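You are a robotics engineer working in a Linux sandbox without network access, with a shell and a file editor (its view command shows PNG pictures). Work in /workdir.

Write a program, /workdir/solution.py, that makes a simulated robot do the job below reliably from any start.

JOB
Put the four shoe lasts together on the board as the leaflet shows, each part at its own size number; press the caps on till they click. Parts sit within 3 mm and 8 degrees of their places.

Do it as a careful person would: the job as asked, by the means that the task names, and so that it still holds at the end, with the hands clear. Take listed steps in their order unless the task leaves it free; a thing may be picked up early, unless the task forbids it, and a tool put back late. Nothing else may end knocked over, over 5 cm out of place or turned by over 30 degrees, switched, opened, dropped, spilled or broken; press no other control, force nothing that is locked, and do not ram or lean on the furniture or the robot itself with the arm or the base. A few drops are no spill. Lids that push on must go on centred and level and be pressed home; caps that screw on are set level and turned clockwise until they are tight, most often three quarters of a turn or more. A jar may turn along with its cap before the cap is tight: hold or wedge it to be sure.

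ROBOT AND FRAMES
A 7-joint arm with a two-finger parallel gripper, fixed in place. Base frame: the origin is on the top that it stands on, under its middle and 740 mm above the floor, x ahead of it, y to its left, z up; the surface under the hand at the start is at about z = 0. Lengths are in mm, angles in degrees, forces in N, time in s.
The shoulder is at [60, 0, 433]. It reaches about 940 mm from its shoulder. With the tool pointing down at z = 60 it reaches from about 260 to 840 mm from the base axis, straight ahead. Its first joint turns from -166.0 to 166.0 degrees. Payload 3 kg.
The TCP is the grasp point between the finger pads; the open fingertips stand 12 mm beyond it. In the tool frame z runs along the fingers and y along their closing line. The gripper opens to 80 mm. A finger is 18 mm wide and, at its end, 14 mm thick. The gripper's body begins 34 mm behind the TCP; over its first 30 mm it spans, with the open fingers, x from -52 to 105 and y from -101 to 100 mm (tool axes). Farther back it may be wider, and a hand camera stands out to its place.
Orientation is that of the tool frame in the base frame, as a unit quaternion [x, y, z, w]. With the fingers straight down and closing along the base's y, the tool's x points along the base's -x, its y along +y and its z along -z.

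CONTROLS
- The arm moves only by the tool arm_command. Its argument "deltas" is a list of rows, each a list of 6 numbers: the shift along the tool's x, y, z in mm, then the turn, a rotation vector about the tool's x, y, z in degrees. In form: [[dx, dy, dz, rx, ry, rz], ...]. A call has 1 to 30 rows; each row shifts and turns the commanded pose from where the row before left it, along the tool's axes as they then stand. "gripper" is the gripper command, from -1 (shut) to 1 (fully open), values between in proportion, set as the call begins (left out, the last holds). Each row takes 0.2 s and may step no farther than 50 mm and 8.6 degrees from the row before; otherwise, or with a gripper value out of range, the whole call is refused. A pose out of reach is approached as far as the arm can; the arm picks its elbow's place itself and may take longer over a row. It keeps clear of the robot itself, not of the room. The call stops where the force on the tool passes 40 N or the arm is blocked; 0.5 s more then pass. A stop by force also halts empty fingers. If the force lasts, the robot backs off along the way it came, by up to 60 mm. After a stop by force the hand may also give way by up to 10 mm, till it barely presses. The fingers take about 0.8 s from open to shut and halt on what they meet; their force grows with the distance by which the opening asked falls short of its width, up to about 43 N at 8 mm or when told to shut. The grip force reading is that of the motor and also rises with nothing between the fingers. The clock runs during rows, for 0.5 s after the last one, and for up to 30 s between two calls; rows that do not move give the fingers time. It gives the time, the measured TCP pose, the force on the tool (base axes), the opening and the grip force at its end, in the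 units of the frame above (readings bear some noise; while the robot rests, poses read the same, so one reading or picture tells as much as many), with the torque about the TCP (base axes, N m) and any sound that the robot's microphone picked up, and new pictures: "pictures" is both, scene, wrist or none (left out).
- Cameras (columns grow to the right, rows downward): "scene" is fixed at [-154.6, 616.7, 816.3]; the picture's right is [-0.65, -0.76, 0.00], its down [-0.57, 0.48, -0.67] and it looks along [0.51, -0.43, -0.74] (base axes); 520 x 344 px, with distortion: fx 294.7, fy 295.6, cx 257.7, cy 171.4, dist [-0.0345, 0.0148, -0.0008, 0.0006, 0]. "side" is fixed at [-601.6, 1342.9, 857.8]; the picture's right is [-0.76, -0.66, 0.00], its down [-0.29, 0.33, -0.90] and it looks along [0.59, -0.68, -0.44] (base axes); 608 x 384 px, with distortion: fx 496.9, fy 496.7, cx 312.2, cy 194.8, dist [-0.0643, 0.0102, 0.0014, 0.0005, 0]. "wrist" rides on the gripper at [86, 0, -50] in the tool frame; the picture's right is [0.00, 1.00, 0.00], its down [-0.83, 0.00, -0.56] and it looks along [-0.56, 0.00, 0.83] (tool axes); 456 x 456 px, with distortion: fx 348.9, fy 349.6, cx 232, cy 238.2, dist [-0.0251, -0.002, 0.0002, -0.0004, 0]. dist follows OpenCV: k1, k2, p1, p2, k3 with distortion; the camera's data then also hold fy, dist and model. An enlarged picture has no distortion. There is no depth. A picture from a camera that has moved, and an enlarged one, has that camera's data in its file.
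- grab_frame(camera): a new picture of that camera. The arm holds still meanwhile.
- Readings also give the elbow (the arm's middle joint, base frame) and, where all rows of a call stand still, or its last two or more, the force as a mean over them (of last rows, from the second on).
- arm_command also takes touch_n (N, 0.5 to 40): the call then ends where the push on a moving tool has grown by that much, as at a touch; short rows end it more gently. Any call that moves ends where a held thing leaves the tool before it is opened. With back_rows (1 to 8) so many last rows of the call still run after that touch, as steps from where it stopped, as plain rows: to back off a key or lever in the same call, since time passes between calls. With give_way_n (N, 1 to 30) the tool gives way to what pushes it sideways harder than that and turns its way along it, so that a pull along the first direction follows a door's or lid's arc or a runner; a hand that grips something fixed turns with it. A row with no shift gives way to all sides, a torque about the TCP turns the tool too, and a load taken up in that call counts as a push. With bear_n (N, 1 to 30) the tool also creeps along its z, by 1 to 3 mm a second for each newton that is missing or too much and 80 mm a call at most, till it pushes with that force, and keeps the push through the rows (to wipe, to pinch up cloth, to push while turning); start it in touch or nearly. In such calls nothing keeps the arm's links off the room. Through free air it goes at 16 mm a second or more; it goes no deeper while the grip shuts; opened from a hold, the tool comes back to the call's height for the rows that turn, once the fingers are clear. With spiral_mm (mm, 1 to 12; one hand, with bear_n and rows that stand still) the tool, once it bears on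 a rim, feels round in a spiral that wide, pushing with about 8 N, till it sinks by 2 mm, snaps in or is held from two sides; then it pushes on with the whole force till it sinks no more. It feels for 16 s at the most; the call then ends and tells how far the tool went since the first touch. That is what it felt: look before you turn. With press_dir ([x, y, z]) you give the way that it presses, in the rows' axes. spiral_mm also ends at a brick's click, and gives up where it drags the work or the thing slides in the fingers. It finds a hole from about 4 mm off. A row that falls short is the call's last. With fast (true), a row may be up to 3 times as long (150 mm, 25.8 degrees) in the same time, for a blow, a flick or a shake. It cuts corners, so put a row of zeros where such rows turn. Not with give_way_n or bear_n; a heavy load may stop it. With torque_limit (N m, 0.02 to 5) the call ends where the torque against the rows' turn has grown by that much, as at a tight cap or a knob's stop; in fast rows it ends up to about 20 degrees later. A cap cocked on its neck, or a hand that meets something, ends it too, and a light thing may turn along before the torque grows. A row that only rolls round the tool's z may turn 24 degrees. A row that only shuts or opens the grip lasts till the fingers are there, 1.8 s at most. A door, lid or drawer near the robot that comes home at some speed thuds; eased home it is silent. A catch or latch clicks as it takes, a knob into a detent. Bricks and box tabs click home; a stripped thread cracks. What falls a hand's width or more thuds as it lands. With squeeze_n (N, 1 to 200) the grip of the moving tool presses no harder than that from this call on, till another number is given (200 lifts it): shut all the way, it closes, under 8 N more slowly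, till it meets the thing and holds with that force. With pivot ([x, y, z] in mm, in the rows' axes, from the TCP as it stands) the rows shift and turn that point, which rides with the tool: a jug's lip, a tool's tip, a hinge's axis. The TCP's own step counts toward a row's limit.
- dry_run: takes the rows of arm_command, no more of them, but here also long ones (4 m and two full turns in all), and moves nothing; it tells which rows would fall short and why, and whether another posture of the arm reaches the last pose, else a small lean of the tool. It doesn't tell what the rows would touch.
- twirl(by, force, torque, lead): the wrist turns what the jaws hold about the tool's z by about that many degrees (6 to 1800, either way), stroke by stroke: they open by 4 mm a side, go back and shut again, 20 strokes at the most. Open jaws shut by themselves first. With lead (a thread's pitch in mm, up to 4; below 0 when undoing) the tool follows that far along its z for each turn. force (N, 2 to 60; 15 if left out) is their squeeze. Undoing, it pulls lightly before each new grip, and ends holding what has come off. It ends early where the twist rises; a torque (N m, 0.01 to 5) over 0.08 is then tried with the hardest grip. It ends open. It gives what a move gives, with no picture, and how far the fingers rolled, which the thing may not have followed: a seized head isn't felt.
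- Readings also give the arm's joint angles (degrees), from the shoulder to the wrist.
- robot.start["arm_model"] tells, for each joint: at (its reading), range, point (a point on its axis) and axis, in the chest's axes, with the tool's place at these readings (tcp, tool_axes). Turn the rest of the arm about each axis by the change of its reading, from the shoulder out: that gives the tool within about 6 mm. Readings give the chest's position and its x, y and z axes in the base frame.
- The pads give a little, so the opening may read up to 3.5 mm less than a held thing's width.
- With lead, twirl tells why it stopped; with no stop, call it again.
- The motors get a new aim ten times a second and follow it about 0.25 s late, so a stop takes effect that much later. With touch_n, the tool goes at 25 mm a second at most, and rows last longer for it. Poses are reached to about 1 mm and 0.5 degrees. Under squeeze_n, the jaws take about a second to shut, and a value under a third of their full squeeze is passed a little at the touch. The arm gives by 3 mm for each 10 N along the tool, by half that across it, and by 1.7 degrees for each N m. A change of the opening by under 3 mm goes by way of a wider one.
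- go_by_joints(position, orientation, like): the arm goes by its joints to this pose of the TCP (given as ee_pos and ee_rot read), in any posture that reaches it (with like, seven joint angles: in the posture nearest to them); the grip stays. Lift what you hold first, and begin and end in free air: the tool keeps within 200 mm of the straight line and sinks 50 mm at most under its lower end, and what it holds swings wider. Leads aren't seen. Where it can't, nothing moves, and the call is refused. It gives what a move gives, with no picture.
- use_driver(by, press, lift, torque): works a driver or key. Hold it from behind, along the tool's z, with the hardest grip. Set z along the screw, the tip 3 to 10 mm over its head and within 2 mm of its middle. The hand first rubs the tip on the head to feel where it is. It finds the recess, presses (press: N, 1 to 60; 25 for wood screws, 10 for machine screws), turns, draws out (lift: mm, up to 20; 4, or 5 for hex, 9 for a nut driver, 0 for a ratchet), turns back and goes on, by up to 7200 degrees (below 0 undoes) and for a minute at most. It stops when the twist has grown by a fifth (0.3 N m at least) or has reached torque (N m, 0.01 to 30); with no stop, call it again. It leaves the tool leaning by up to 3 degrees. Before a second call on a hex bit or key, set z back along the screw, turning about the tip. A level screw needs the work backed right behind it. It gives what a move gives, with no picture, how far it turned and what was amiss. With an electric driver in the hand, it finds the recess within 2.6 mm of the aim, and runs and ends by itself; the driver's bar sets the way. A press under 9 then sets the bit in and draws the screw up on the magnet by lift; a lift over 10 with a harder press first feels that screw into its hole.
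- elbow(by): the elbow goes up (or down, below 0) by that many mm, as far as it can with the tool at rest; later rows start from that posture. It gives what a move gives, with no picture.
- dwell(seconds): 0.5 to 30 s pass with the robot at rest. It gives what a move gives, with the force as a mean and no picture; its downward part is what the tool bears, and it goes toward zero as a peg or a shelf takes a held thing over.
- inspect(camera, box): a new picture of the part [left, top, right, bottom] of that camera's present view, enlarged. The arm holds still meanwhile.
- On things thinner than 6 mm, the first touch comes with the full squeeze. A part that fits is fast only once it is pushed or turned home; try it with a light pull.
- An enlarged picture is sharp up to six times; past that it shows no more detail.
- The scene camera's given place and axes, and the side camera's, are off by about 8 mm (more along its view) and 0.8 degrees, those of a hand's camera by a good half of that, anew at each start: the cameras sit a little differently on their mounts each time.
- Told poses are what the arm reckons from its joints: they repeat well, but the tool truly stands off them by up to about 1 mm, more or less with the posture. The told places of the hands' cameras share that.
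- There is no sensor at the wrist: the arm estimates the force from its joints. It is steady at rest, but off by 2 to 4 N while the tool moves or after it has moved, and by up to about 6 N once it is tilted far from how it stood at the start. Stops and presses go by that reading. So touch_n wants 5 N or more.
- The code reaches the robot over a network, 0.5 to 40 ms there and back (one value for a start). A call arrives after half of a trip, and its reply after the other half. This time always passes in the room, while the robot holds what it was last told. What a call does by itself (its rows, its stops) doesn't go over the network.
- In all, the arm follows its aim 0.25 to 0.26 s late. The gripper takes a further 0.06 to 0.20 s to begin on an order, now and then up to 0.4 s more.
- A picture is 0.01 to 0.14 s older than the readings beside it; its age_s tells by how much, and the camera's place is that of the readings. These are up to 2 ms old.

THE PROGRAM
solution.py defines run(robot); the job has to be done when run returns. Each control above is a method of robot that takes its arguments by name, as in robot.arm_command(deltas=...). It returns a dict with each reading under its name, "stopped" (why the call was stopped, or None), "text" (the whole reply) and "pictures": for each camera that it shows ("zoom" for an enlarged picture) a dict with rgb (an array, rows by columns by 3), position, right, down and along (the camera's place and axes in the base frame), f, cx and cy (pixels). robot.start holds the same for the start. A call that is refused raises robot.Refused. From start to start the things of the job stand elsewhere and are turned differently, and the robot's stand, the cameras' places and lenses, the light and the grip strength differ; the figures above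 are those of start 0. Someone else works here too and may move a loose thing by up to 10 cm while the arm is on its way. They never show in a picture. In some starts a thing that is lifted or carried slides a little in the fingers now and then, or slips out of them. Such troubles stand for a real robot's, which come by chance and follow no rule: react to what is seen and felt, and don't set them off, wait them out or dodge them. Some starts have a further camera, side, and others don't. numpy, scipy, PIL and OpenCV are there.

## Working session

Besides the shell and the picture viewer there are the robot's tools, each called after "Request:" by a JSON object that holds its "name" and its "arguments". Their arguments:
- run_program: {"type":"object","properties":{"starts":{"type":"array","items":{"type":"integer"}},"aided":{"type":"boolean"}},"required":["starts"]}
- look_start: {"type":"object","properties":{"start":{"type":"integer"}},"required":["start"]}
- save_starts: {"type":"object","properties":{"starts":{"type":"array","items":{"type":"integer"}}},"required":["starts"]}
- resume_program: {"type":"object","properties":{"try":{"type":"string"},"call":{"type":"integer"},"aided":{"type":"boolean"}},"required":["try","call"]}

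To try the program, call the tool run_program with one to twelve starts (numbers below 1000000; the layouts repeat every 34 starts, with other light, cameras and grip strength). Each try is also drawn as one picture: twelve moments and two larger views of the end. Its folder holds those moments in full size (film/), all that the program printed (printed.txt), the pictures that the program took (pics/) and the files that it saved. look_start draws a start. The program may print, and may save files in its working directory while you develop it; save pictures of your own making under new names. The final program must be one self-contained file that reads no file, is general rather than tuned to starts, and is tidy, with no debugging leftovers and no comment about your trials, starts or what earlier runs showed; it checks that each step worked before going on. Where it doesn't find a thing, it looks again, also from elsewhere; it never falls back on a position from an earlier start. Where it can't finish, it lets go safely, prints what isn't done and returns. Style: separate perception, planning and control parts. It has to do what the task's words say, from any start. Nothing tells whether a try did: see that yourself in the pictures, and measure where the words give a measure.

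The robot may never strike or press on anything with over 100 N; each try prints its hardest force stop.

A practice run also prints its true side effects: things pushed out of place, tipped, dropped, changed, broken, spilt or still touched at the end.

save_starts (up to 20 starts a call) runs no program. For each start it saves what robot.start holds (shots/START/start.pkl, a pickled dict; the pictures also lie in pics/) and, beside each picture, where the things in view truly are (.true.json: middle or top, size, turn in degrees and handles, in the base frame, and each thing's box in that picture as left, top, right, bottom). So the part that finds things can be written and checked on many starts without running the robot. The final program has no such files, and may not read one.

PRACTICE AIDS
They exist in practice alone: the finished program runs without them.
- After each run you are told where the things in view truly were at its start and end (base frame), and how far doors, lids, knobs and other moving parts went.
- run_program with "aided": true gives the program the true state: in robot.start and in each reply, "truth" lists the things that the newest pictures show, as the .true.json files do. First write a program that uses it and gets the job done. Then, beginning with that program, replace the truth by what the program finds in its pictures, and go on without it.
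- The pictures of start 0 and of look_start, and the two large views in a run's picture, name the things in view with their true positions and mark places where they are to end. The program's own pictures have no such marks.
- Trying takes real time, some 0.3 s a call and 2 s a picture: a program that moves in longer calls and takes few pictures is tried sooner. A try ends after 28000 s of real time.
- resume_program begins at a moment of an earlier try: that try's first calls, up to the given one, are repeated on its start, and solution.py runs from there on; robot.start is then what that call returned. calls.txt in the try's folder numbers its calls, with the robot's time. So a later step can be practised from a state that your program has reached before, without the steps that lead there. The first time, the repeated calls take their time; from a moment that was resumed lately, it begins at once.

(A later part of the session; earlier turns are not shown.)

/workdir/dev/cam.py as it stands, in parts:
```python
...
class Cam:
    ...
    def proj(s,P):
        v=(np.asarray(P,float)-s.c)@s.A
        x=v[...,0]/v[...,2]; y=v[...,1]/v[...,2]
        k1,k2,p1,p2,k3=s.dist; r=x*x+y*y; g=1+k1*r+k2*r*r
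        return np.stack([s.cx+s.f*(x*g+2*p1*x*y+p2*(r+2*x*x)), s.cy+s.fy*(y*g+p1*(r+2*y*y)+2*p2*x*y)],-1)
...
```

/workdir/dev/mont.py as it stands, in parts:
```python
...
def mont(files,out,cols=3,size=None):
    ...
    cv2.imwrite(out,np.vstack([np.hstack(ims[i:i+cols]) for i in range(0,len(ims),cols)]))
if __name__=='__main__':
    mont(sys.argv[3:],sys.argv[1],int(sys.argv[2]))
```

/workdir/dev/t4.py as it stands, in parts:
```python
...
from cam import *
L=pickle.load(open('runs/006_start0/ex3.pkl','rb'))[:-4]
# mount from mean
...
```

View /workdir/pics/a.png

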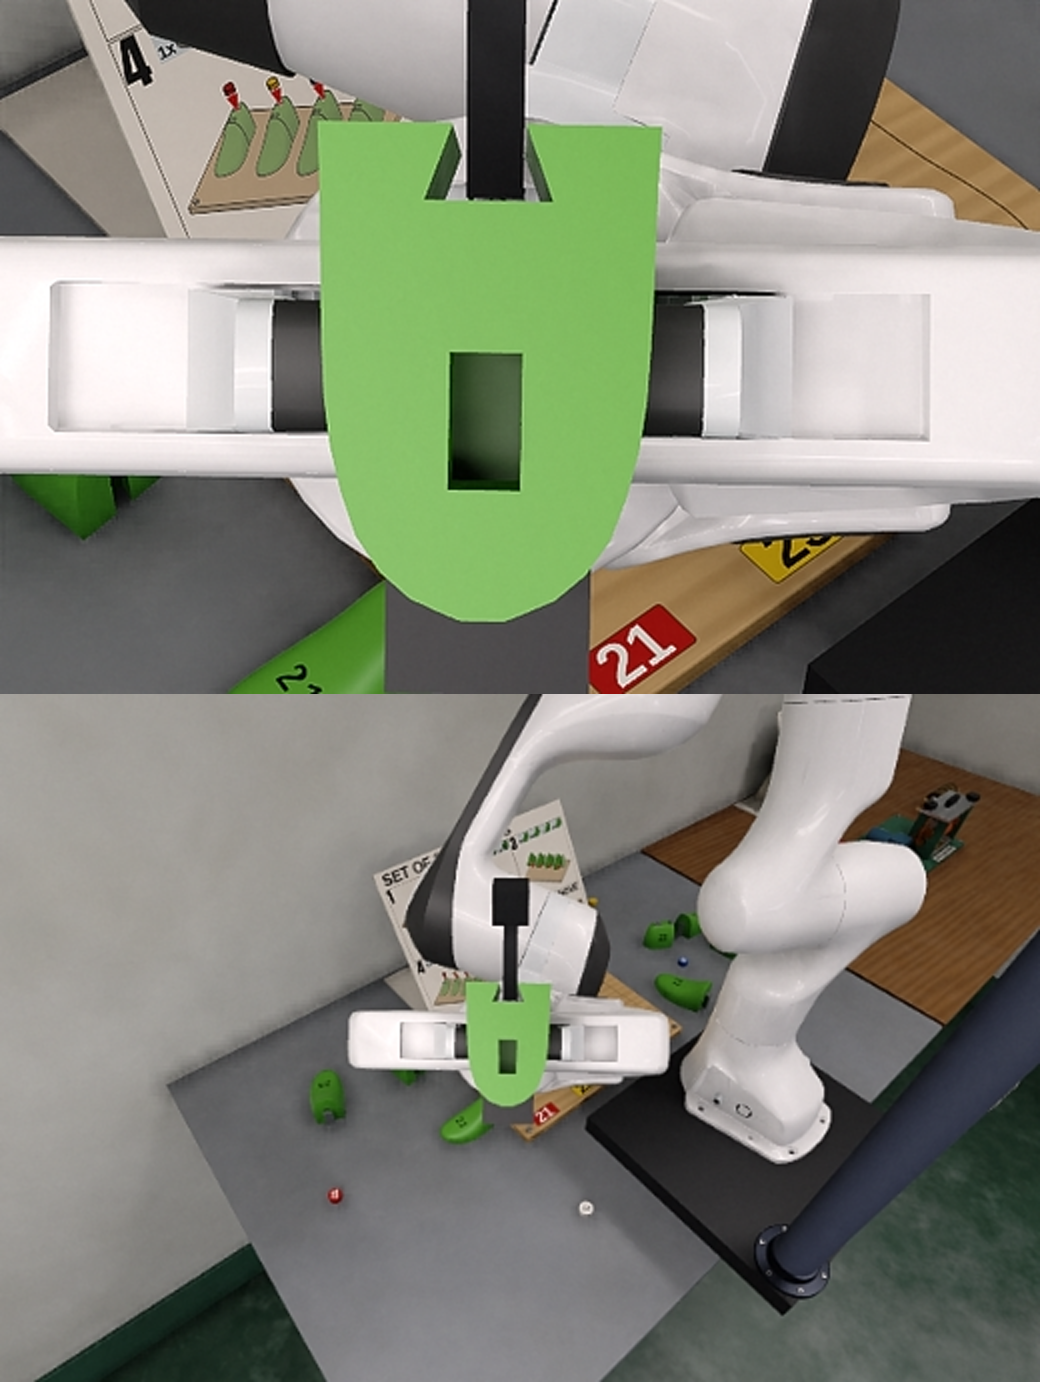

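```bash
cd /workdir; cat > dev/fitshape.py <<'E'
import sys; sys.path.insert(0,'dev')
from cam import *
from scipy.optimize import least_squares
from scipy.interpolate import PchipInterpolator as PC
from scipy import ndimage as ndi
corr=np.array([1.241,0.377,10.675,0.273,-0.322,0.077])
TW=np.array([0,0.01,.03,.06,.1,.15,.2,.25,.3,.35,.4,.45,.5,.55,.6,.65,.7,.75,.8,.85,.9,.94,.97,.99,1])
W=np.array([.1,.243,.421,.559,.654,.722,.752,.766,.774,.782,.797,.829,.871,.914,.949,.979,.991,.978,.939,.877,.762,.616,.454,.266,.1])
C=np.array([0,0,0,0,0,0,0,0,0,0,0,0,0,-.07,-.3,-.66,-1.1,-1.75,-2.5,-3.38,-4.3,-5.28,-6.1,-6.6,-6.8])
def surf(kind,size,th,hh,nn,mm,bb):
    L=size*20/3; Wd=50.1+1.5*(size-21)
    t=np.r_[0,.005,.01,.02,.03,.045,.06,.08,np.arange(.1,.401,.025)] if kind=='heel' else np.r_[np.arange(.4,.901,.02),.92,.94,.955,.97,.98,.99,.995,1]
    w=PC(TW,W)(t)*Wd/2; c=PC(TW,C)(t); h=PC(th,hh)(t); b=PC(th,bb)(t)
    n=np.interp(t,[t[0],t[-1]],nn)[:,None]; m=np.interp(t,[t[0],t[-1]],mm)[:,None]
    a=np.linspace(0,np.pi,41); ca,sa=np.cos(a),np.sin(a)
    r=(np.abs(ca)**3+np.abs(sa)**3)**(1/3); u=ca/r; v=np.abs(sa/r)   # evenly spread
    # radial solve of |y|^n+z^m=1
    k=np.ones((len(t),len(a)))
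    for _ in range(8):
        f=np.abs(k*u)**n+(k*v)**m-1; df=(n*np.abs(k*u)**n+m*(k*v)**m)/k; k=k-f/df
    V=np.stack([np.broadcast_to(((t-.4)*L)[:,None],k.shape),c[:,None]+w[:,None]*k*u,b[:,None]+(h-b)[:,None]*k*v],-1)
    return V
def edges(V):
    du=np.gradient(V,axis=0); dv=np.gradient(V,axis=1); N=np.cross(dv,du); N/=np.linalg.norm(N,axis=-1,keepdims=True)
    P1=[V[:,:-1],V[:-1]];P2=[V[:,1:],V[1:]];N1=[N[:,:-1],N[:-1]];N2=[N[:,1:],N[1:]]
    for sl,nrm in [((slice(None),0),[0,0,-1]),((slice(None),-1),[0,0,-1]),((0,slice(None)),[-1,0,0]),((-1,slice(None)),[1,0,0])]:
        P1.append(V[sl]);P2.append(V[sl]);N1.append(N[sl]);N2.append(np.broadcast_to(nrm,N[sl].shape))
    for i,s in((0,-1),(-1,1)):
        q=V[i,0]+np.linspace(.05,.95,12)[:,None]*(V[i,-1]-V[i,0]); P1.append(q);P2.append(q);N1.append(np.broadcast_to([s,0,0],q.shape));N2.append(np.broadcast_to([0,0,-1],q.shape))
    return [np.vstack([x.reshape(-1,3) for x in X]) for X in(P1,P2,N1,N2)]
def pose(x):
    return Rot.from_euler('z',x[2],degrees=True).as_matrix(),np.array([x[0],x[1],x[3]])
def contour(E,cam,R,t,idx=None):
    P1,P2,N1,N2=E if idx is None else [e[idx] for e in E]
    c=R.T@(cam.c-t); s1=((P1-c)*N1).sum(1); s2=((P2-c)*N2).sum(1)
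    if idx is None:
        idx=np.where(s1*s2<0)[0]; P1,P2,N1,N2,s1,s2=[e[idx] for e in(P1,P2,N1,N2,s1,s2)]
    a=(s1/(s1-s2))[:,None]
    return idx,(P1+a*(P2-P1))@R.T+t,(N1+a*(N2-N1))@R.T
def mask(V,cam,R,t):
    uv=cam.proj(V@R.T+t); m=np.zeros(cam.rgb.shape[:2],np.uint8)
    for i in range(len(V)-1):
        cv2.fillConvexPoly(m,np.round(cv2.convexHull(uv[i:i+2].reshape(-1,2).astype(np.float32))*16).astype(np.int32),1,shift=4)
    return m
def measure(cam,uv,n,rng):
    s=np.arange(-rng-4,rng+4.01,.5); Q=(uv[:,None]+s[None,:,None]*n[:,None]).astype(np.float32)
    c=cv2.remap(cam.rgb.astype(np.float32),Q[...,0],Q[...,1],cv2.INTER_LINEAR,borderValue=(np.nan,)*3)
    g=(c[...,1]-np.maximum(c[...,0],c[...,2]))/(c[...,1]+15); g=np.clip(g,0,.3)
    g=ndi.uniform_filter1d(g,3,axis=1)
    d=np.nan_to_num(g[:,4:-12]-g[:,12:-4],nan=-1); k=d.argmax(1); i=np.arange(len(k)); ok=d[i,k]>.12
    w=c[i[:,None],k[:,None]+np.arange(17)]
    a=w[:,:4].mean(1);b=w[:,-4:].mean(1); al=((w[:,3:-3]-b[:,None])*(a-b)[:,None]).sum(2)/(((a-b)**2).sum(1)[:,None]+1e-6)
    off=s[k+8]+(np.clip(al,-.2,1.2).sum(1)-5.5)*.5
    ok&=np.isfinite(off)&(np.linalg.norm(a-b,axis=1)>20)
    return off,ok
def run(kind,size,x0,th,hh,cams,show):
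    nh=len(th)
    x=np.r_[x0,0,hh,3,3,3,3]
    def model(x): return surf(kind,size,th,x[4:4+nh],x[4+nh:6+nh],x[6+nh:8+nh],np.zeros(nh))
    for rng in [25,15,8,5,3,3,2]:
        V=model(x);E=edges(V);R,t=pose(x);obs=[]
        for cam in cams:
            idx,P,N=contour(E,cam,R,t); N/=np.linalg.norm(N,axis=1)[:,None]
            uv=cam.proj(P); n=cam.proj(P+N*.1)-uv; n/=np.linalg.norm(n,axis=1)[:,None]
            m=mask(V,cam,R,t); o=np.round(uv+2.5*n).astype(int); ins=(o>4).all(1)&(o<451).all(1); o=np.clip(o,0,455)
            ok=ins&(m[o[:,1],o[:,0]]==0)
            Pl=(P-t)@R
            if kind=='heel': ok&=~((Pl[:,0]>-11)&(abs(Pl[:,1])<9)); ok&=~((abs(Pl[:,0]+.24*size*20/3)<12)&(Pl[:,2]>45))
            off,k=measure(cam,uv,n,rng); ok&=k
            obs.append((idx[ok],(uv+off[:,None]*n)[ok],n[ok]))
        def res(x):
            E=edges(model(x));R,t=pose(x)
            return np.concatenate([((cam.proj(contour(E,cam,R,t,i)[1])-m)*n).sum(1)*200/cam.f for cam,(i,m,n) in zip(cams,obs)]+[np.diff(x[4:4+nh],2)*.02])
        sol=least_squares(res,x,loss='soft_l1',f_scale=max(.15,rng/20),max_nfev=6,x_scale='jac');x=sol.x
        print(kind,np.round(x,2),len(sol.fun),np.round(np.median(abs(sol.fun)),3))
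    ims=[];V=model(x);E=edges(V);R,t=pose(x)
    for cam,(i,m,n) in zip(cams,obs):
        im=(cam.rgb[...,::-1].astype(float)*1.5).clip(0,255).astype(np.uint8).copy()
        uv=cam.proj(contour(E,cam,R,t,i)[1]); r=((m-uv)*n).sum(1)
        for a,nn,rr in zip(uv,n,r):
            b=a+nn*rr*10; cv2.line(im,tuple(np.round(a).astype(int)),tuple(np.round(b).astype(int)),(0,0,255) if rr>0 else (255,128,0),1)
        ims.append(im)
    from mont import mont; mont(ims[::2][:8],show,4)
    return x
if __name__=='__main__':
    L=pickle.load(open('runs/006_start0/ex3.pkl','rb'))
    np.set_printoptions(suppress=True,linewidth=200)
    xf=run('fore',21,[294,288.5,85],np.array([.4,.45,.5,.55,.6,.65,.7,.75,.8,.85,.9,.94,.97,.99,1]),[51,47,43,39,35,32,29,27,25,23,20,17,14,10,5],[Cam(l['pic'],corr) for l in L if l['tag']=='fore'],'pics/a.png')
    xh=run('heel',23,[85-30.7*np.cos(np.radians(58)),460-30.7*np.sin(np.radians(58)),238],np.array([0,.01,.03,.06,.1,.15,.2,.25,.3,.35,.4]),[30,40,48,52,54,55,55,55,55,55,54],[Cam(l['pic'],corr) for l in L if l['tag']=='heel'],'pics/b.png')
    pickle.dump((xf,xh),open('dev/shape0.pkl','wb'))
E
time python3 dev/fitshape.py
```

```text
fore [293.76 288.61  84.95   0.59  51.34  48.16  43.8   38.29  34.05  30.7   27.61  26.19  24.19  22.03  20.19  17.8   15.49  12.6    7.84   2.74   2.77   2.87   3.29] 1839 0.379
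fore [293.74 288.69  84.93   0.64  51.37  48.32  43.31  37.98  33.75  29.79  26.63  23.68  21.89  21.17  19.7   17.94  15.7   13.11  10.27   2.71   2.68   2.91   3.64] 1833 0.28
fore [293.62 288.85  84.76   0.81  51.32  48.08  42.46  37.21  32.79  28.72  25.59  23.09  21.    19.08  18.21  17.02  15.31  12.68   9.86   2.71   3.03   2.96   4.61] 1783 0.187
fore [293.67 288.86  84.83   0.74  51.24  48.02  42.35  37.19  32.75  28.69  25.4   22.96  20.95  19.41  18.18  17.1   15.45  12.63   9.93   2.81   3.28   2.96   4.51] 1766 0.171
fore [293.69 288.9   84.86   0.68  51.28  48.03  42.36  37.2   32.74  28.69  25.41  22.92  20.99  19.39  18.24  17.12  15.5   12.6    9.74   2.86   3.29   2.94   4.51] 1737 0.161
fore [293.7  288.91  84.86   0.68  51.27  48.01  42.35  37.19  32.72  28.68  25.41  22.91  21.    19.41  18.25  17.11  15.5   12.57   9.78   2.9    3.29   2.91   4.51] 1725 0.16
fore [293.7  288.92  84.87   0.66  51.27  47.99  42.35  37.17  32.71  28.66  25.41  22.9   21.01  19.41  18.25  17.1   15.51  12.54   9.73   2.93   3.32   2.91   4.48] 1707 0.159
heel [ 68.74 434.05 238.09   0.44  31.9   42.94  50.52  55.5   55.31  55.03  55.07  55.3   55.11  55.13  53.88   3.17   3.02   2.82   2.92] 1268 0.314
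heel [ 68.79 434.18 238.01   1.03  29.77  43.    51.36  55.69  56.84  57.    56.66  57.13  56.13  55.54  53.92   2.95   2.86   2.57   2.79] 1267 0.233
heel [ 68.8  434.18 238.04   1.07  28.04  43.31  51.56  55.85  57.48  57.33  56.42  57.21  56.41  55.64  54.24   2.91   2.83   2.47   2.73] 1253 0.216
heel [ 68.83 434.16 238.09   1.07  25.16  43.88  51.47  55.96  57.49  58.25  56.92  57.17  56.44  55.56  54.18   2.94   2.9    2.41   2.69] 1243 0.212
heel [ 68.83 434.16 238.09   1.07  24.95  43.88  51.51  55.95  57.47  58.55  56.68  57.2   56.44  55.57  54.16   2.95   2.9    2.42   2.69] 1242 0.21
heel [ 68.84 434.16 238.11   1.07  20.58  43.87  51.5   55.97  57.52  59.21  56.99  57.22  56.45  55.59  54.17   2.92   2.91   2.44   2.67] 1238 0.21
heel [ 68.85 434.16 238.12   1.08  16.13  43.51  51.49  55.86  57.42  58.45  55.85  57.07  56.39  55.53  54.13   3.01   2.92   2.37   2.67] 1237 0.204/workdir/dev/fitshape.py:20: RuntimeWarning: invalid value encountered in power
  f=np.abs(k*u)**n+(k*v)**m-1; df=(n*np.abs(k*u)**n+m*(k*v)**m)/k; k=k-f/df

real	0m4.431s
user	0m7.780s
sys	0m0.175s
```

```bash
cd /workdir; python3 -c "
import cv2,numpy as np
cv2.imwrite('pics/c.png',np.vstack([cv2.imread('pics/a.png'),cv2.imread('pics/b.png')]))"
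```

```text
(no output)
```

View /workdir/pics/c.png

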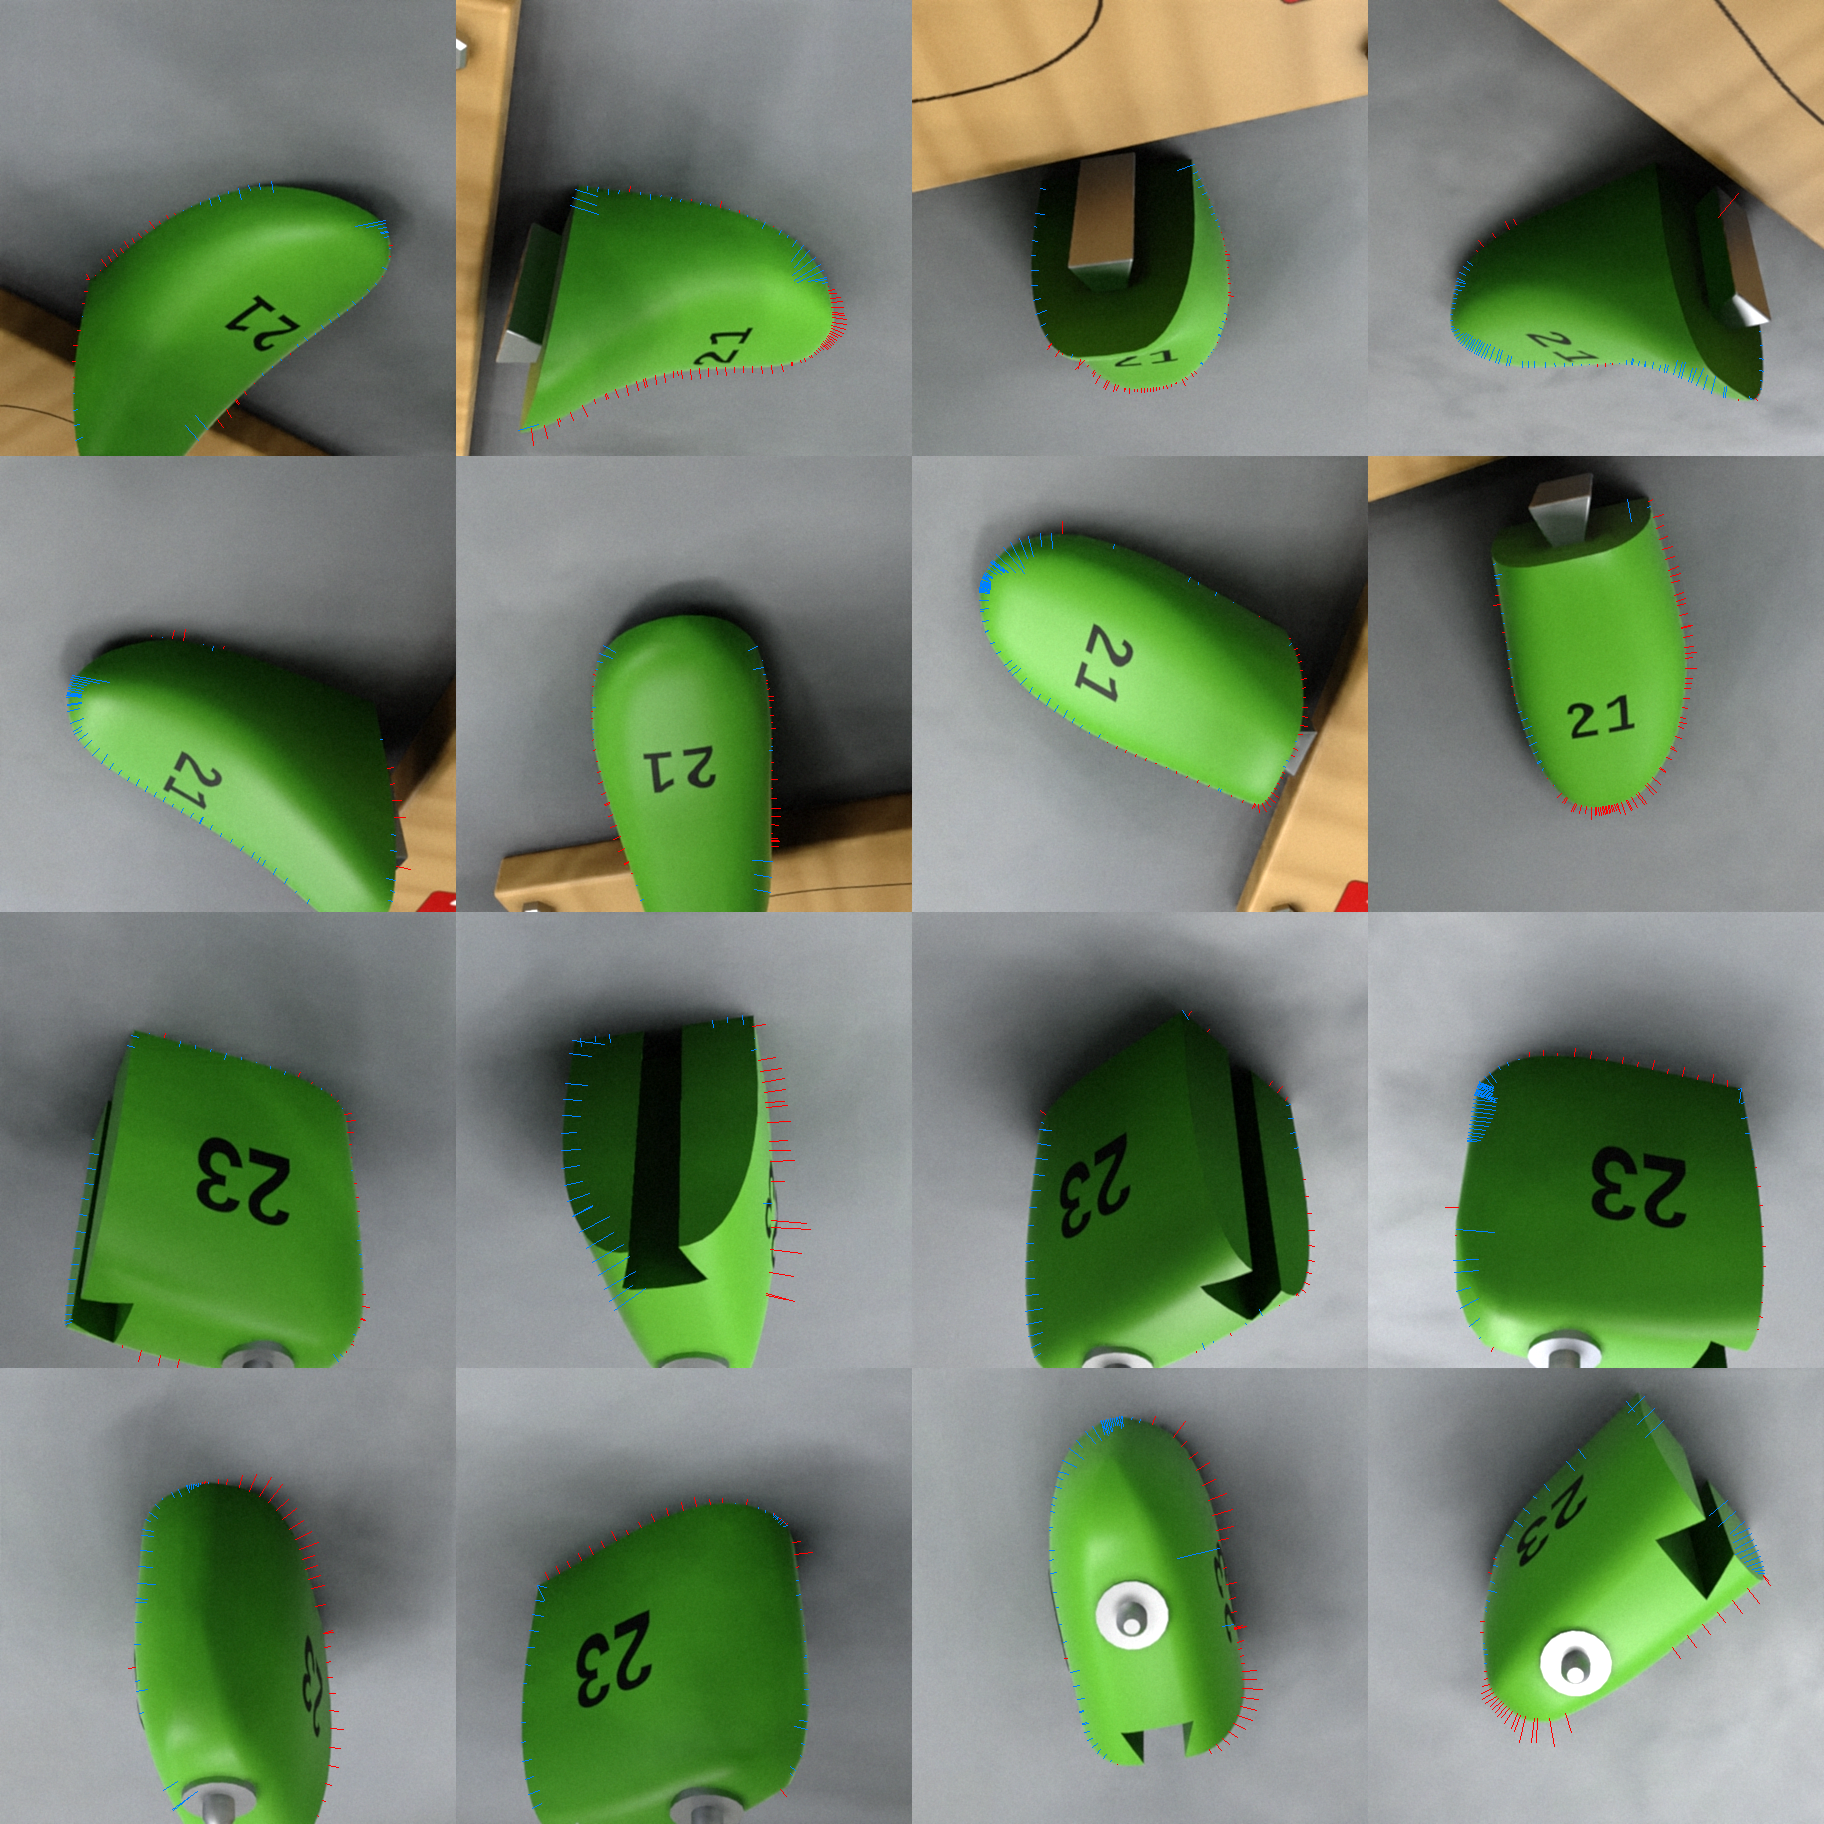

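```bash
cd /workdir; cat > dev/fitshape2.py <<'E'
from fitshape import *
import fitshape as F
import warnings; warnings.simplefilter('ignore')
def run2(kind,size,x0,th,cams,show,nb):
    nh=len(th); W0=F.W.copy()
    x=np.r_[x0,np.zeros(nb)+.5,0,0,0,0,np.zeros(3*len(cams))]; k0=len(x0)+nb+4
    c0=[c.c.copy() for c in cams]
    def model(x):
        bb=np.zeros(nh)
        if nb: bb[-nb:]=x[len(x0):len(x0)+nb]
        F.W[:]=W0
        if kind=='heel': F.W[:3]+=x[k0-4:k0-1]
        else: F.W[-3:]+=x[k0-4:k0-1]
        F.W*=1+x[k0-1]
        for j,c in enumerate(cams): c.c=c0[j]+x[k0+3*j:k0+3*j+3]
        return surf(kind,size,th,x[4:4+nh],x[4+nh:6+nh],x[6+nh:8+nh],bb)
    for rng in [6,4,3,3,2,2]:
        V=model(x);E=edges(V);R,t=pose(x);obs=[]
        for cam in cams:
            idx,P,N=contour(E,cam,R,t); N/=np.linalg.norm(N,axis=1)[:,None]
            uv=cam.proj(P); n=cam.proj(P+N*.1)-uv; n/=np.linalg.norm(n,axis=1)[:,None]
            m=mask(V,cam,R,t); o=np.round(uv+2.5*n).astype(int); ins=(o>4).all(1)&(o<451).all(1); o=np.clip(o,0,455)
            ok=ins&(m[o[:,1],o[:,0]]==0)
            Pl=(P-t)@R
            if kind=='heel': ok&=~((Pl[:,0]>-11)&(abs(Pl[:,1])<9)); ok&=~((abs(Pl[:,0]+.24*size*20/3)<12)&(Pl[:,2]>45))
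            off,k=measure(cam,uv,n,rng); ok&=k
            obs.append((idx[ok],(uv+off[:,None]*n)[ok],n[ok]))
        def res(x):
            E=edges(model(x));R,t=pose(x)
            return np.nan_to_num(np.concatenate([((cam.proj(contour(E,cam,R,t,i)[1])-m)*n).sum(1)*200/cam.f for cam,(i,m,n) in zip(cams,obs)]+[np.diff(np.diff(x[4:4+nh])/np.diff(th))*.0005,x[k0:]*.3,x[k0-4:k0-1]*2,x[len(x0):len(x0)+nb]*.01]))
        sol=least_squares(res,x,loss='soft_l1',f_scale=.1,max_nfev=8,x_scale='jac');x=sol.x
    print(kind,np.round(x[:4],2),'\nh',np.round(x[4:4+nh],2),'\nexp',np.round(x[4+nh:8+nh],2),'\nb',np.round(x[len(x0):len(x0)+nb],2),'\nw',np.round(x[k0-4:k0],3),len(sol.fun),np.round(np.median(abs(sol.fun)),3),'\n',np.round(x[k0:].reshape(-1,3).T,2))
    ims=[];V=model(x);E=edges(V);R,t=pose(x)
    for cam,(i,m,n) in zip(cams,obs):
        im=(cam.rgb[...,::-1].astype(float)*1.5).clip(0,255).astype(np.uint8).copy()
        uv=cam.proj(contour(E,cam,R,t,i)[1]); r=((m-uv)*n).sum(1)
        for a,nn,rr in zip(uv,n,r):
            b=a+nn*rr*10; cv2.line(im,tuple(np.round(a).astype(int)),tuple(np.round(b).astype(int)),(0,0,255) if rr>0 else (255,128,0),1)
        ims.append(im)
    from mont import mont; mont(ims[::2][:8],show,4)
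    F.W[:]=W0
    return x,cams,R,t
L=pickle.load(open('runs/006_start0/ex3.pkl','rb'))
np.set_printoptions(suppress=True,linewidth=200)
xf,xh=pickle.load(open('dev/shape0.pkl','rb')); xh[4]=35; xf[-4:]=2.8;xh[-4:]=2.8
a=run2('fore',21,xf,np.array([.4,.45,.5,.55,.6,.65,.7,.75,.8,.85,.9,.94,.97,.99,1]),[Cam(l['pic'],corr) for l in L if l['tag']=='fore'],'pics/a.png',9)
b=run2('heel',23,xh,np.array([0,.01,.03,.06,.1,.15,.2,.25,.3,.35,.4]),[Cam(l['pic'],corr) for l in L if l['tag']=='heel'],'pics/b.png',0)
pickle.dump((a,b),open('dev/shape1.pkl','wb'))
cv2.imwrite('pics/c.png',np.vstack([cv2.imread('pics/a.png'),cv2.imread('pics/b.png')]))
E
time python3 dev/fitshape2.py
```

```text
fore [293.67 288.98  84.77   0.51] 
h [51.16 47.81 42.18 37.23 32.97 29.   25.95 23.54 21.64 20.09 18.55 17.   15.31 12.22  9.57] 
exp [2.95 3.09 2.95 3.51] 
b [-0.08  0.01  0.12  0.2   1.56  3.62  5.19  6.38  9.57] 
w [-0.008 -0.013  0.01   0.007] 2100 0.071 
 [[-0.17 -0.28 -0.59 -0.24 -0.2   0.45  0.25  0.49  0.45  0.66  0.08 -0.3   0.31  0.48  0.09 -0.1  -0.19  0.12]
 [ 0.25  0.08 -0.74 -0.67 -1.01 -0.97 -0.09  0.1   0.31  0.88  0.2   0.47  0.29 -0.3  -0.29 -0.19 -0.01 -0.28]
 [-0.03  0.07  0.19  0.09  0.13  0.22  0.19  0.16  0.17  0.31 -0.56 -0.02  0.21  0.54 -0.49 -0.08 -0.    0.25]]
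heel [ 68.77 434.25 238.16   0.06] 
h [34.73 44.27 51.94 56.76 58.28 58.71 57.96 57.91 57.27 56.57 55.58] 
exp [2.85 2.43 2.57 3.02] 
b [] 
w [-0.008 -0.002  0.003  0.006] 1311 0.061 
 [[-0.82 -0.76 -0.44  0.14  0.32  0.83  1.16  0.78  0.54 -0.19 -0.42 -0.58 -0.01  0.33  0.05 -0.44 -0.43  0.47]
 [ 0.19 -0.27 -1.03 -0.68 -0.71 -0.82  0.04  0.71  1.15  0.83  1.02  0.72  0.52  0.02 -0.72 -0.4   0.06 -0.13]
 [-0.44 -0.48 -0.01 -0.3  -0.12  0.54  0.16  0.3   0.29 -0.7   0.04  0.31  0.06  0.42 -0.13 -0.14 -0.09  0.09]]
real	0m18.659s
user	0m24.442s
sys	0m0.264s
```

```bash
cd /workdir; ls; ls dev runs; cat dev/exlib.py; cat dev/cam.py; cat dev/ex3.py
```

```text
dev
pics
runs
shots
solution.py
start0
tab.py
dev:
board0.pkl
board0b.pkl
cam.py
ex1.py
ex2.py
ex3.py
exlib.py
fitshape.py
fitshape2.py
mont.py
shape0.pkl
shape1.pkl
t1.py
t2.py
t3.py
t4.py

runs:
003_start18
004_start0
005_start0
006_start0
import numpy as np, pickle, cv2, json
from scipy.spatial.transform import Rotation as Rot

def down_rot(yaw, pitch=0.0):
    """yaw: heading of the camera's forward direction; pitch>0 tips the fingers forward."""
    base = np.array([[-1,0,0],[0,1,0],[0,0,-1.]])
    return Rot.from_euler('z',yaw,degrees=True).as_matrix() @ Rot.from_euler('y',-pitch,degrees=True).as_matrix() @ base

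CAM_P=np.array([86.3,0,-51.3])
def cam_pose(target, dist, yaw, off):
    """TCP pose so the camera looks at target; off = angle of the view from straight down"""
    R=down_rot(yaw, off-34.2)
    along=R@np.array([-0.562,0,0.827])
    c=np.array(target,float)-along*dist
    return c-R@CAM_P, R

class Arm:
    def __init__(s, robot):
        s.robot=robot; s.log=[]; s.upd(robot.start); s.cp=s.p.copy(); s.cR=s.R.copy(); s.last=None
    def upd(s,r):
        if 'ee_pos' in r:
            s.r=r
            s.p=np.array(r['ee_pos']); s.R=Rot.from_quat(r['ee_rot']).as_matrix()
        return r
    def rows(s,p,R,step=45,ang=8):
        p=np.array(p,float)
        rv=Rot.from_matrix(s.cR.T@R).as_rotvec()
        n=int(max(1,np.ceil(np.linalg.norm(p-s.cp)/step),np.ceil(np.degrees(np.linalg.norm(rv))/ang)))
        out=[];Rk=s.cR
        for k in range(n):
            out.append(list(Rk.T@(p-s.cp)/n)+list(np.degrees(rv)/n))
            Rk=Rk@Rot.from_rotvec(rv/n).as_matrix()
        return [[float(x) for x in r] for r in out]
    def dry(s,p,R):
        r=s.robot.dry_run(deltas=s.rows(p,R,200,30))
        return r
    def sync(s):
        s.cp=s.p.copy(); s.cR=s.R.copy()
    def go(s,p,R=None,step=45,ang=8,hold=0,**kw):
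        R=s.cR if R is None else R
        rows=s.rows(p,R,step,ang)+[[0.]*6]*hold
        for i in range(0,len(rows),30):
            r=s.upd(s.robot.arm_command(deltas=rows[i:i+30],**kw))
            if r['stopped']:
                print('stopped',r['stopped'],r['text']); s.sync(); return False
        s.cp=np.array(p,float); s.cR=R
        print('go',np.round(p,1),'err',np.round(s.p-s.cp,1),np.round(np.degrees(Rot.from_matrix(s.R@s.cR.T).as_rotvec()),2),'F',r['contact_force'],'w',r['width'],'j',r['joint angles'],'t',r['time'])
        if np.linalg.norm(s.p-s.cp)>5:
            print('SHORT',r['text']); s.sync(); return False
        return True
    def shot(s,tag,box=None,camera='wrist'):
        r=s.robot.grab_frame(camera=camera) if box is None else s.robot.inspect(camera=camera,box=[int(b) for b in box])
        pic=list(r['pictures'].values())[0]
        if box is None: s.last=pic
        s.log.append(dict(tag=tag,pic=pic,p=s.p,R=s.R,truth=r.get('truth'),box=box,q=s.r['joint angles'],cp=s.cp,cR=s.cR))
        return pic
    def zoom(s,tag,pt,size):
        c=s.p+s.R@CAM_P
        A=s.R@np.array([[0,1,0],[-0.827,0,-0.562],[-0.562,0,0.827]]).T
        v=A.T@(np.array(pt)-c); u=232+349*v[0]/v[2]; w=238+349*v[1]/v[2]; h=max(38,349*size/v[2]/2)
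        h=min(h,228); u=np.clip(u,h,456-h); w=np.clip(w,h,456-h)
        return s.shot(tag,[u-h,w-h,u+h,w+h])
    def save(s,name):
        pickle.dump(s.log,open(name,'wb'))
import numpy as np, cv2, pickle
from scipy.spatial.transform import Rotation as Rot
class Cam:
    def __init__(s,pic,corr=np.zeros(6)):
        s.rgb=pic['rgb']; s.f=pic['f']; s.fy=pic.get('fy',pic['f']); s.cx=pic['cx']-.5; s.cy=pic['cy']-.5
        s.dist=np.array(pic.get('dist',np.zeros(5)),float)
        A=np.array([pic['right'],pic['down'],pic['along']],float).T
        u,_,vt=np.linalg.svd(A); s.A0=u@vt; s.c0=np.array(pic['position'],float); s.set(corr)
    def set(s,corr):
        s.A=s.A0@Rot.from_rotvec(np.radians(corr[3:6])).as_matrix(); s.c=s.c0+s.A0@corr[:3]; return s
    def proj(s,P):
        v=(np.asarray(P,float)-s.c)@s.A
        x=v[...,0]/v[...,2]; y=v[...,1]/v[...,2]
        k1,k2,p1,p2,k3=s.dist; r=x*x+y*y; g=1+k1*r+k2*r*r
        return np.stack([s.cx+s.f*(x*g+2*p1*x*y+p2*(r+2*x*x)), s.cy+s.fy*(y*g+p1*(r+2*y*y)+2*p2*x*y)],-1)
    def ray(s,uv):
        uv=np.asarray(uv,float); xd=(uv[...,0]-s.cx)/s.f; yd=(uv[...,1]-s.cy)/s.fy
        k1,k2,p1,p2,k3=s.dist; x=xd;y=yd
        for _ in range(5):
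            r=x*x+y*y; g=1+k1*r+k2*r*r
            x,y=(xd-2*p1*x*y-p2*(r+2*x*x))/g,(yd-p1*(r+2*y*y)-2*p2*x*y)/g
        return np.stack([x,y,np.ones_like(x)],-1)@s.A.T
    def plane(s,uv,z):
        d=s.ray(uv); return s.c+d*((z-s.c[2])/d[...,2:3])
    def ortho(s,x0,x1,y0,y1,z,res):
        X,Y=np.meshgrid(np.arange(x0,x1,res),np.arange(y0,y1,res),indexing='ij')
        uv=s.proj(np.stack([X,Y,np.full_like(X,z)],-1)).astype(np.float32)
        return cv2.remap(s.rgb,uv[...,0],uv[...,1],cv2.INTER_CUBIC)
def view(target,dist,yaw,off,pitch=0):
    R=down_rot(yaw,pitch)
    h=np.array([np.cos(np.radians(yaw)),np.sin(np.radians(yaw)),0])
    d=h*np.sin(np.radians(off))+np.array([0,0,-np.cos(np.radians(off))])
    return np.array(target,float)-d*dist-R@CAM_P,R
def run(robot):
    a=Arm(robot)
    a.go([450,-200,250],down_rot(0)); a.go([430,38,200],down_rot(0))
    for y in [-57,35,127,219]:
        xx=361.4+{-57:43.2,35:40,127:36.8,219:33.6}[y]
        a.go(*view([xx,y,30],150,0,14),hold=2); a.zoom('pegz',[xx,y,30],45)
        a.go(*view([xx,y,30],150,0,56),hold=2); a.zoom('pegz',[xx,y,30],45)
        if y==127:
            a.go(*view([xx,y,30],150,80,56),hold=2); a.zoom('pegz',[xx,y,30],45)
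            a.go(*view([xx,y,30],150,80,14),hold=2); a.zoom('pegz',[xx,y,30],45)
            a.go(*view([xx,y,30],150,0,14))
    for tag,c,az,sz in [('fore',[297,326,25],54,125),('heel',[85,460,32],87,105)]:
        a.go(*view(c,230,az,20))
        for rel in [-50,-100]: a.go(*view(c,230,az+rel,20))
        for rel in range(-100,201,30):
            a.go(*view(c,200,az+rel,57),hold=2); a.zoom(tag,c,sz)
        for rel in range(200,-101,-60):
            a.go(*view(c,220,az+rel,22),hold=2); a.zoom(tag,c,sz)
        a.go(*view(c,230,az,20))
        a.go(*view(c,220,az,0,-20),hold=2); a.zoom(tag,c,sz)
        if tag=='heel':
            a.zoom('heeltop',[85,460,58],70)
        a.go(*view(c,230,az,20))
    # grasp heel 23
    R=down_rot(58)
    a.go([85,460,140],R); a.shot('pre')
    a.go([85,460,35],R,step=20); a.shot('pre')
    a.go([85,460,35],R,hold=5,gripper=-1)
    a.shot('held')
    a.go([85,460,200],R,step=30); a.shot('held')
    cam=robot.start['pictures']['scene']
    z=-np.array(cam['along']); p=np.array(cam['position'])-z*330
    y=np.array(cam['right']); x=np.cross(y,z)
    for sg in (1,-1):
        q=Rot.from_matrix(np.c_[sg*x,sg*y,z]).as_quat()
        try:
            a.upd(robot.go_by_joints(position=list(p),orientation=list(q))); a.sync(); print(a.r['text']); break
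        except robot.Refused as e: print('refused',e)
    a.shot('under',camera='scene'); a.shot('underz',[258-43,172-43,258+43,172+43],camera='scene')
    a.go(a.cp,a.cR@Rot.from_euler('x',25,degrees=True).as_matrix()); a.shot('underz',[258-53,172-53,258+53,172+53],camera='scene')
    a.go(a.cp,a.cR@Rot.from_euler('x',-25,degrees=True).as_matrix()@Rot.from_euler('y',25,degrees=True).as_matrix()); a.shot('underz',[258-53,172-53,258+53,172+53],camera='scene')
    a.save('ex3.pkl')
```

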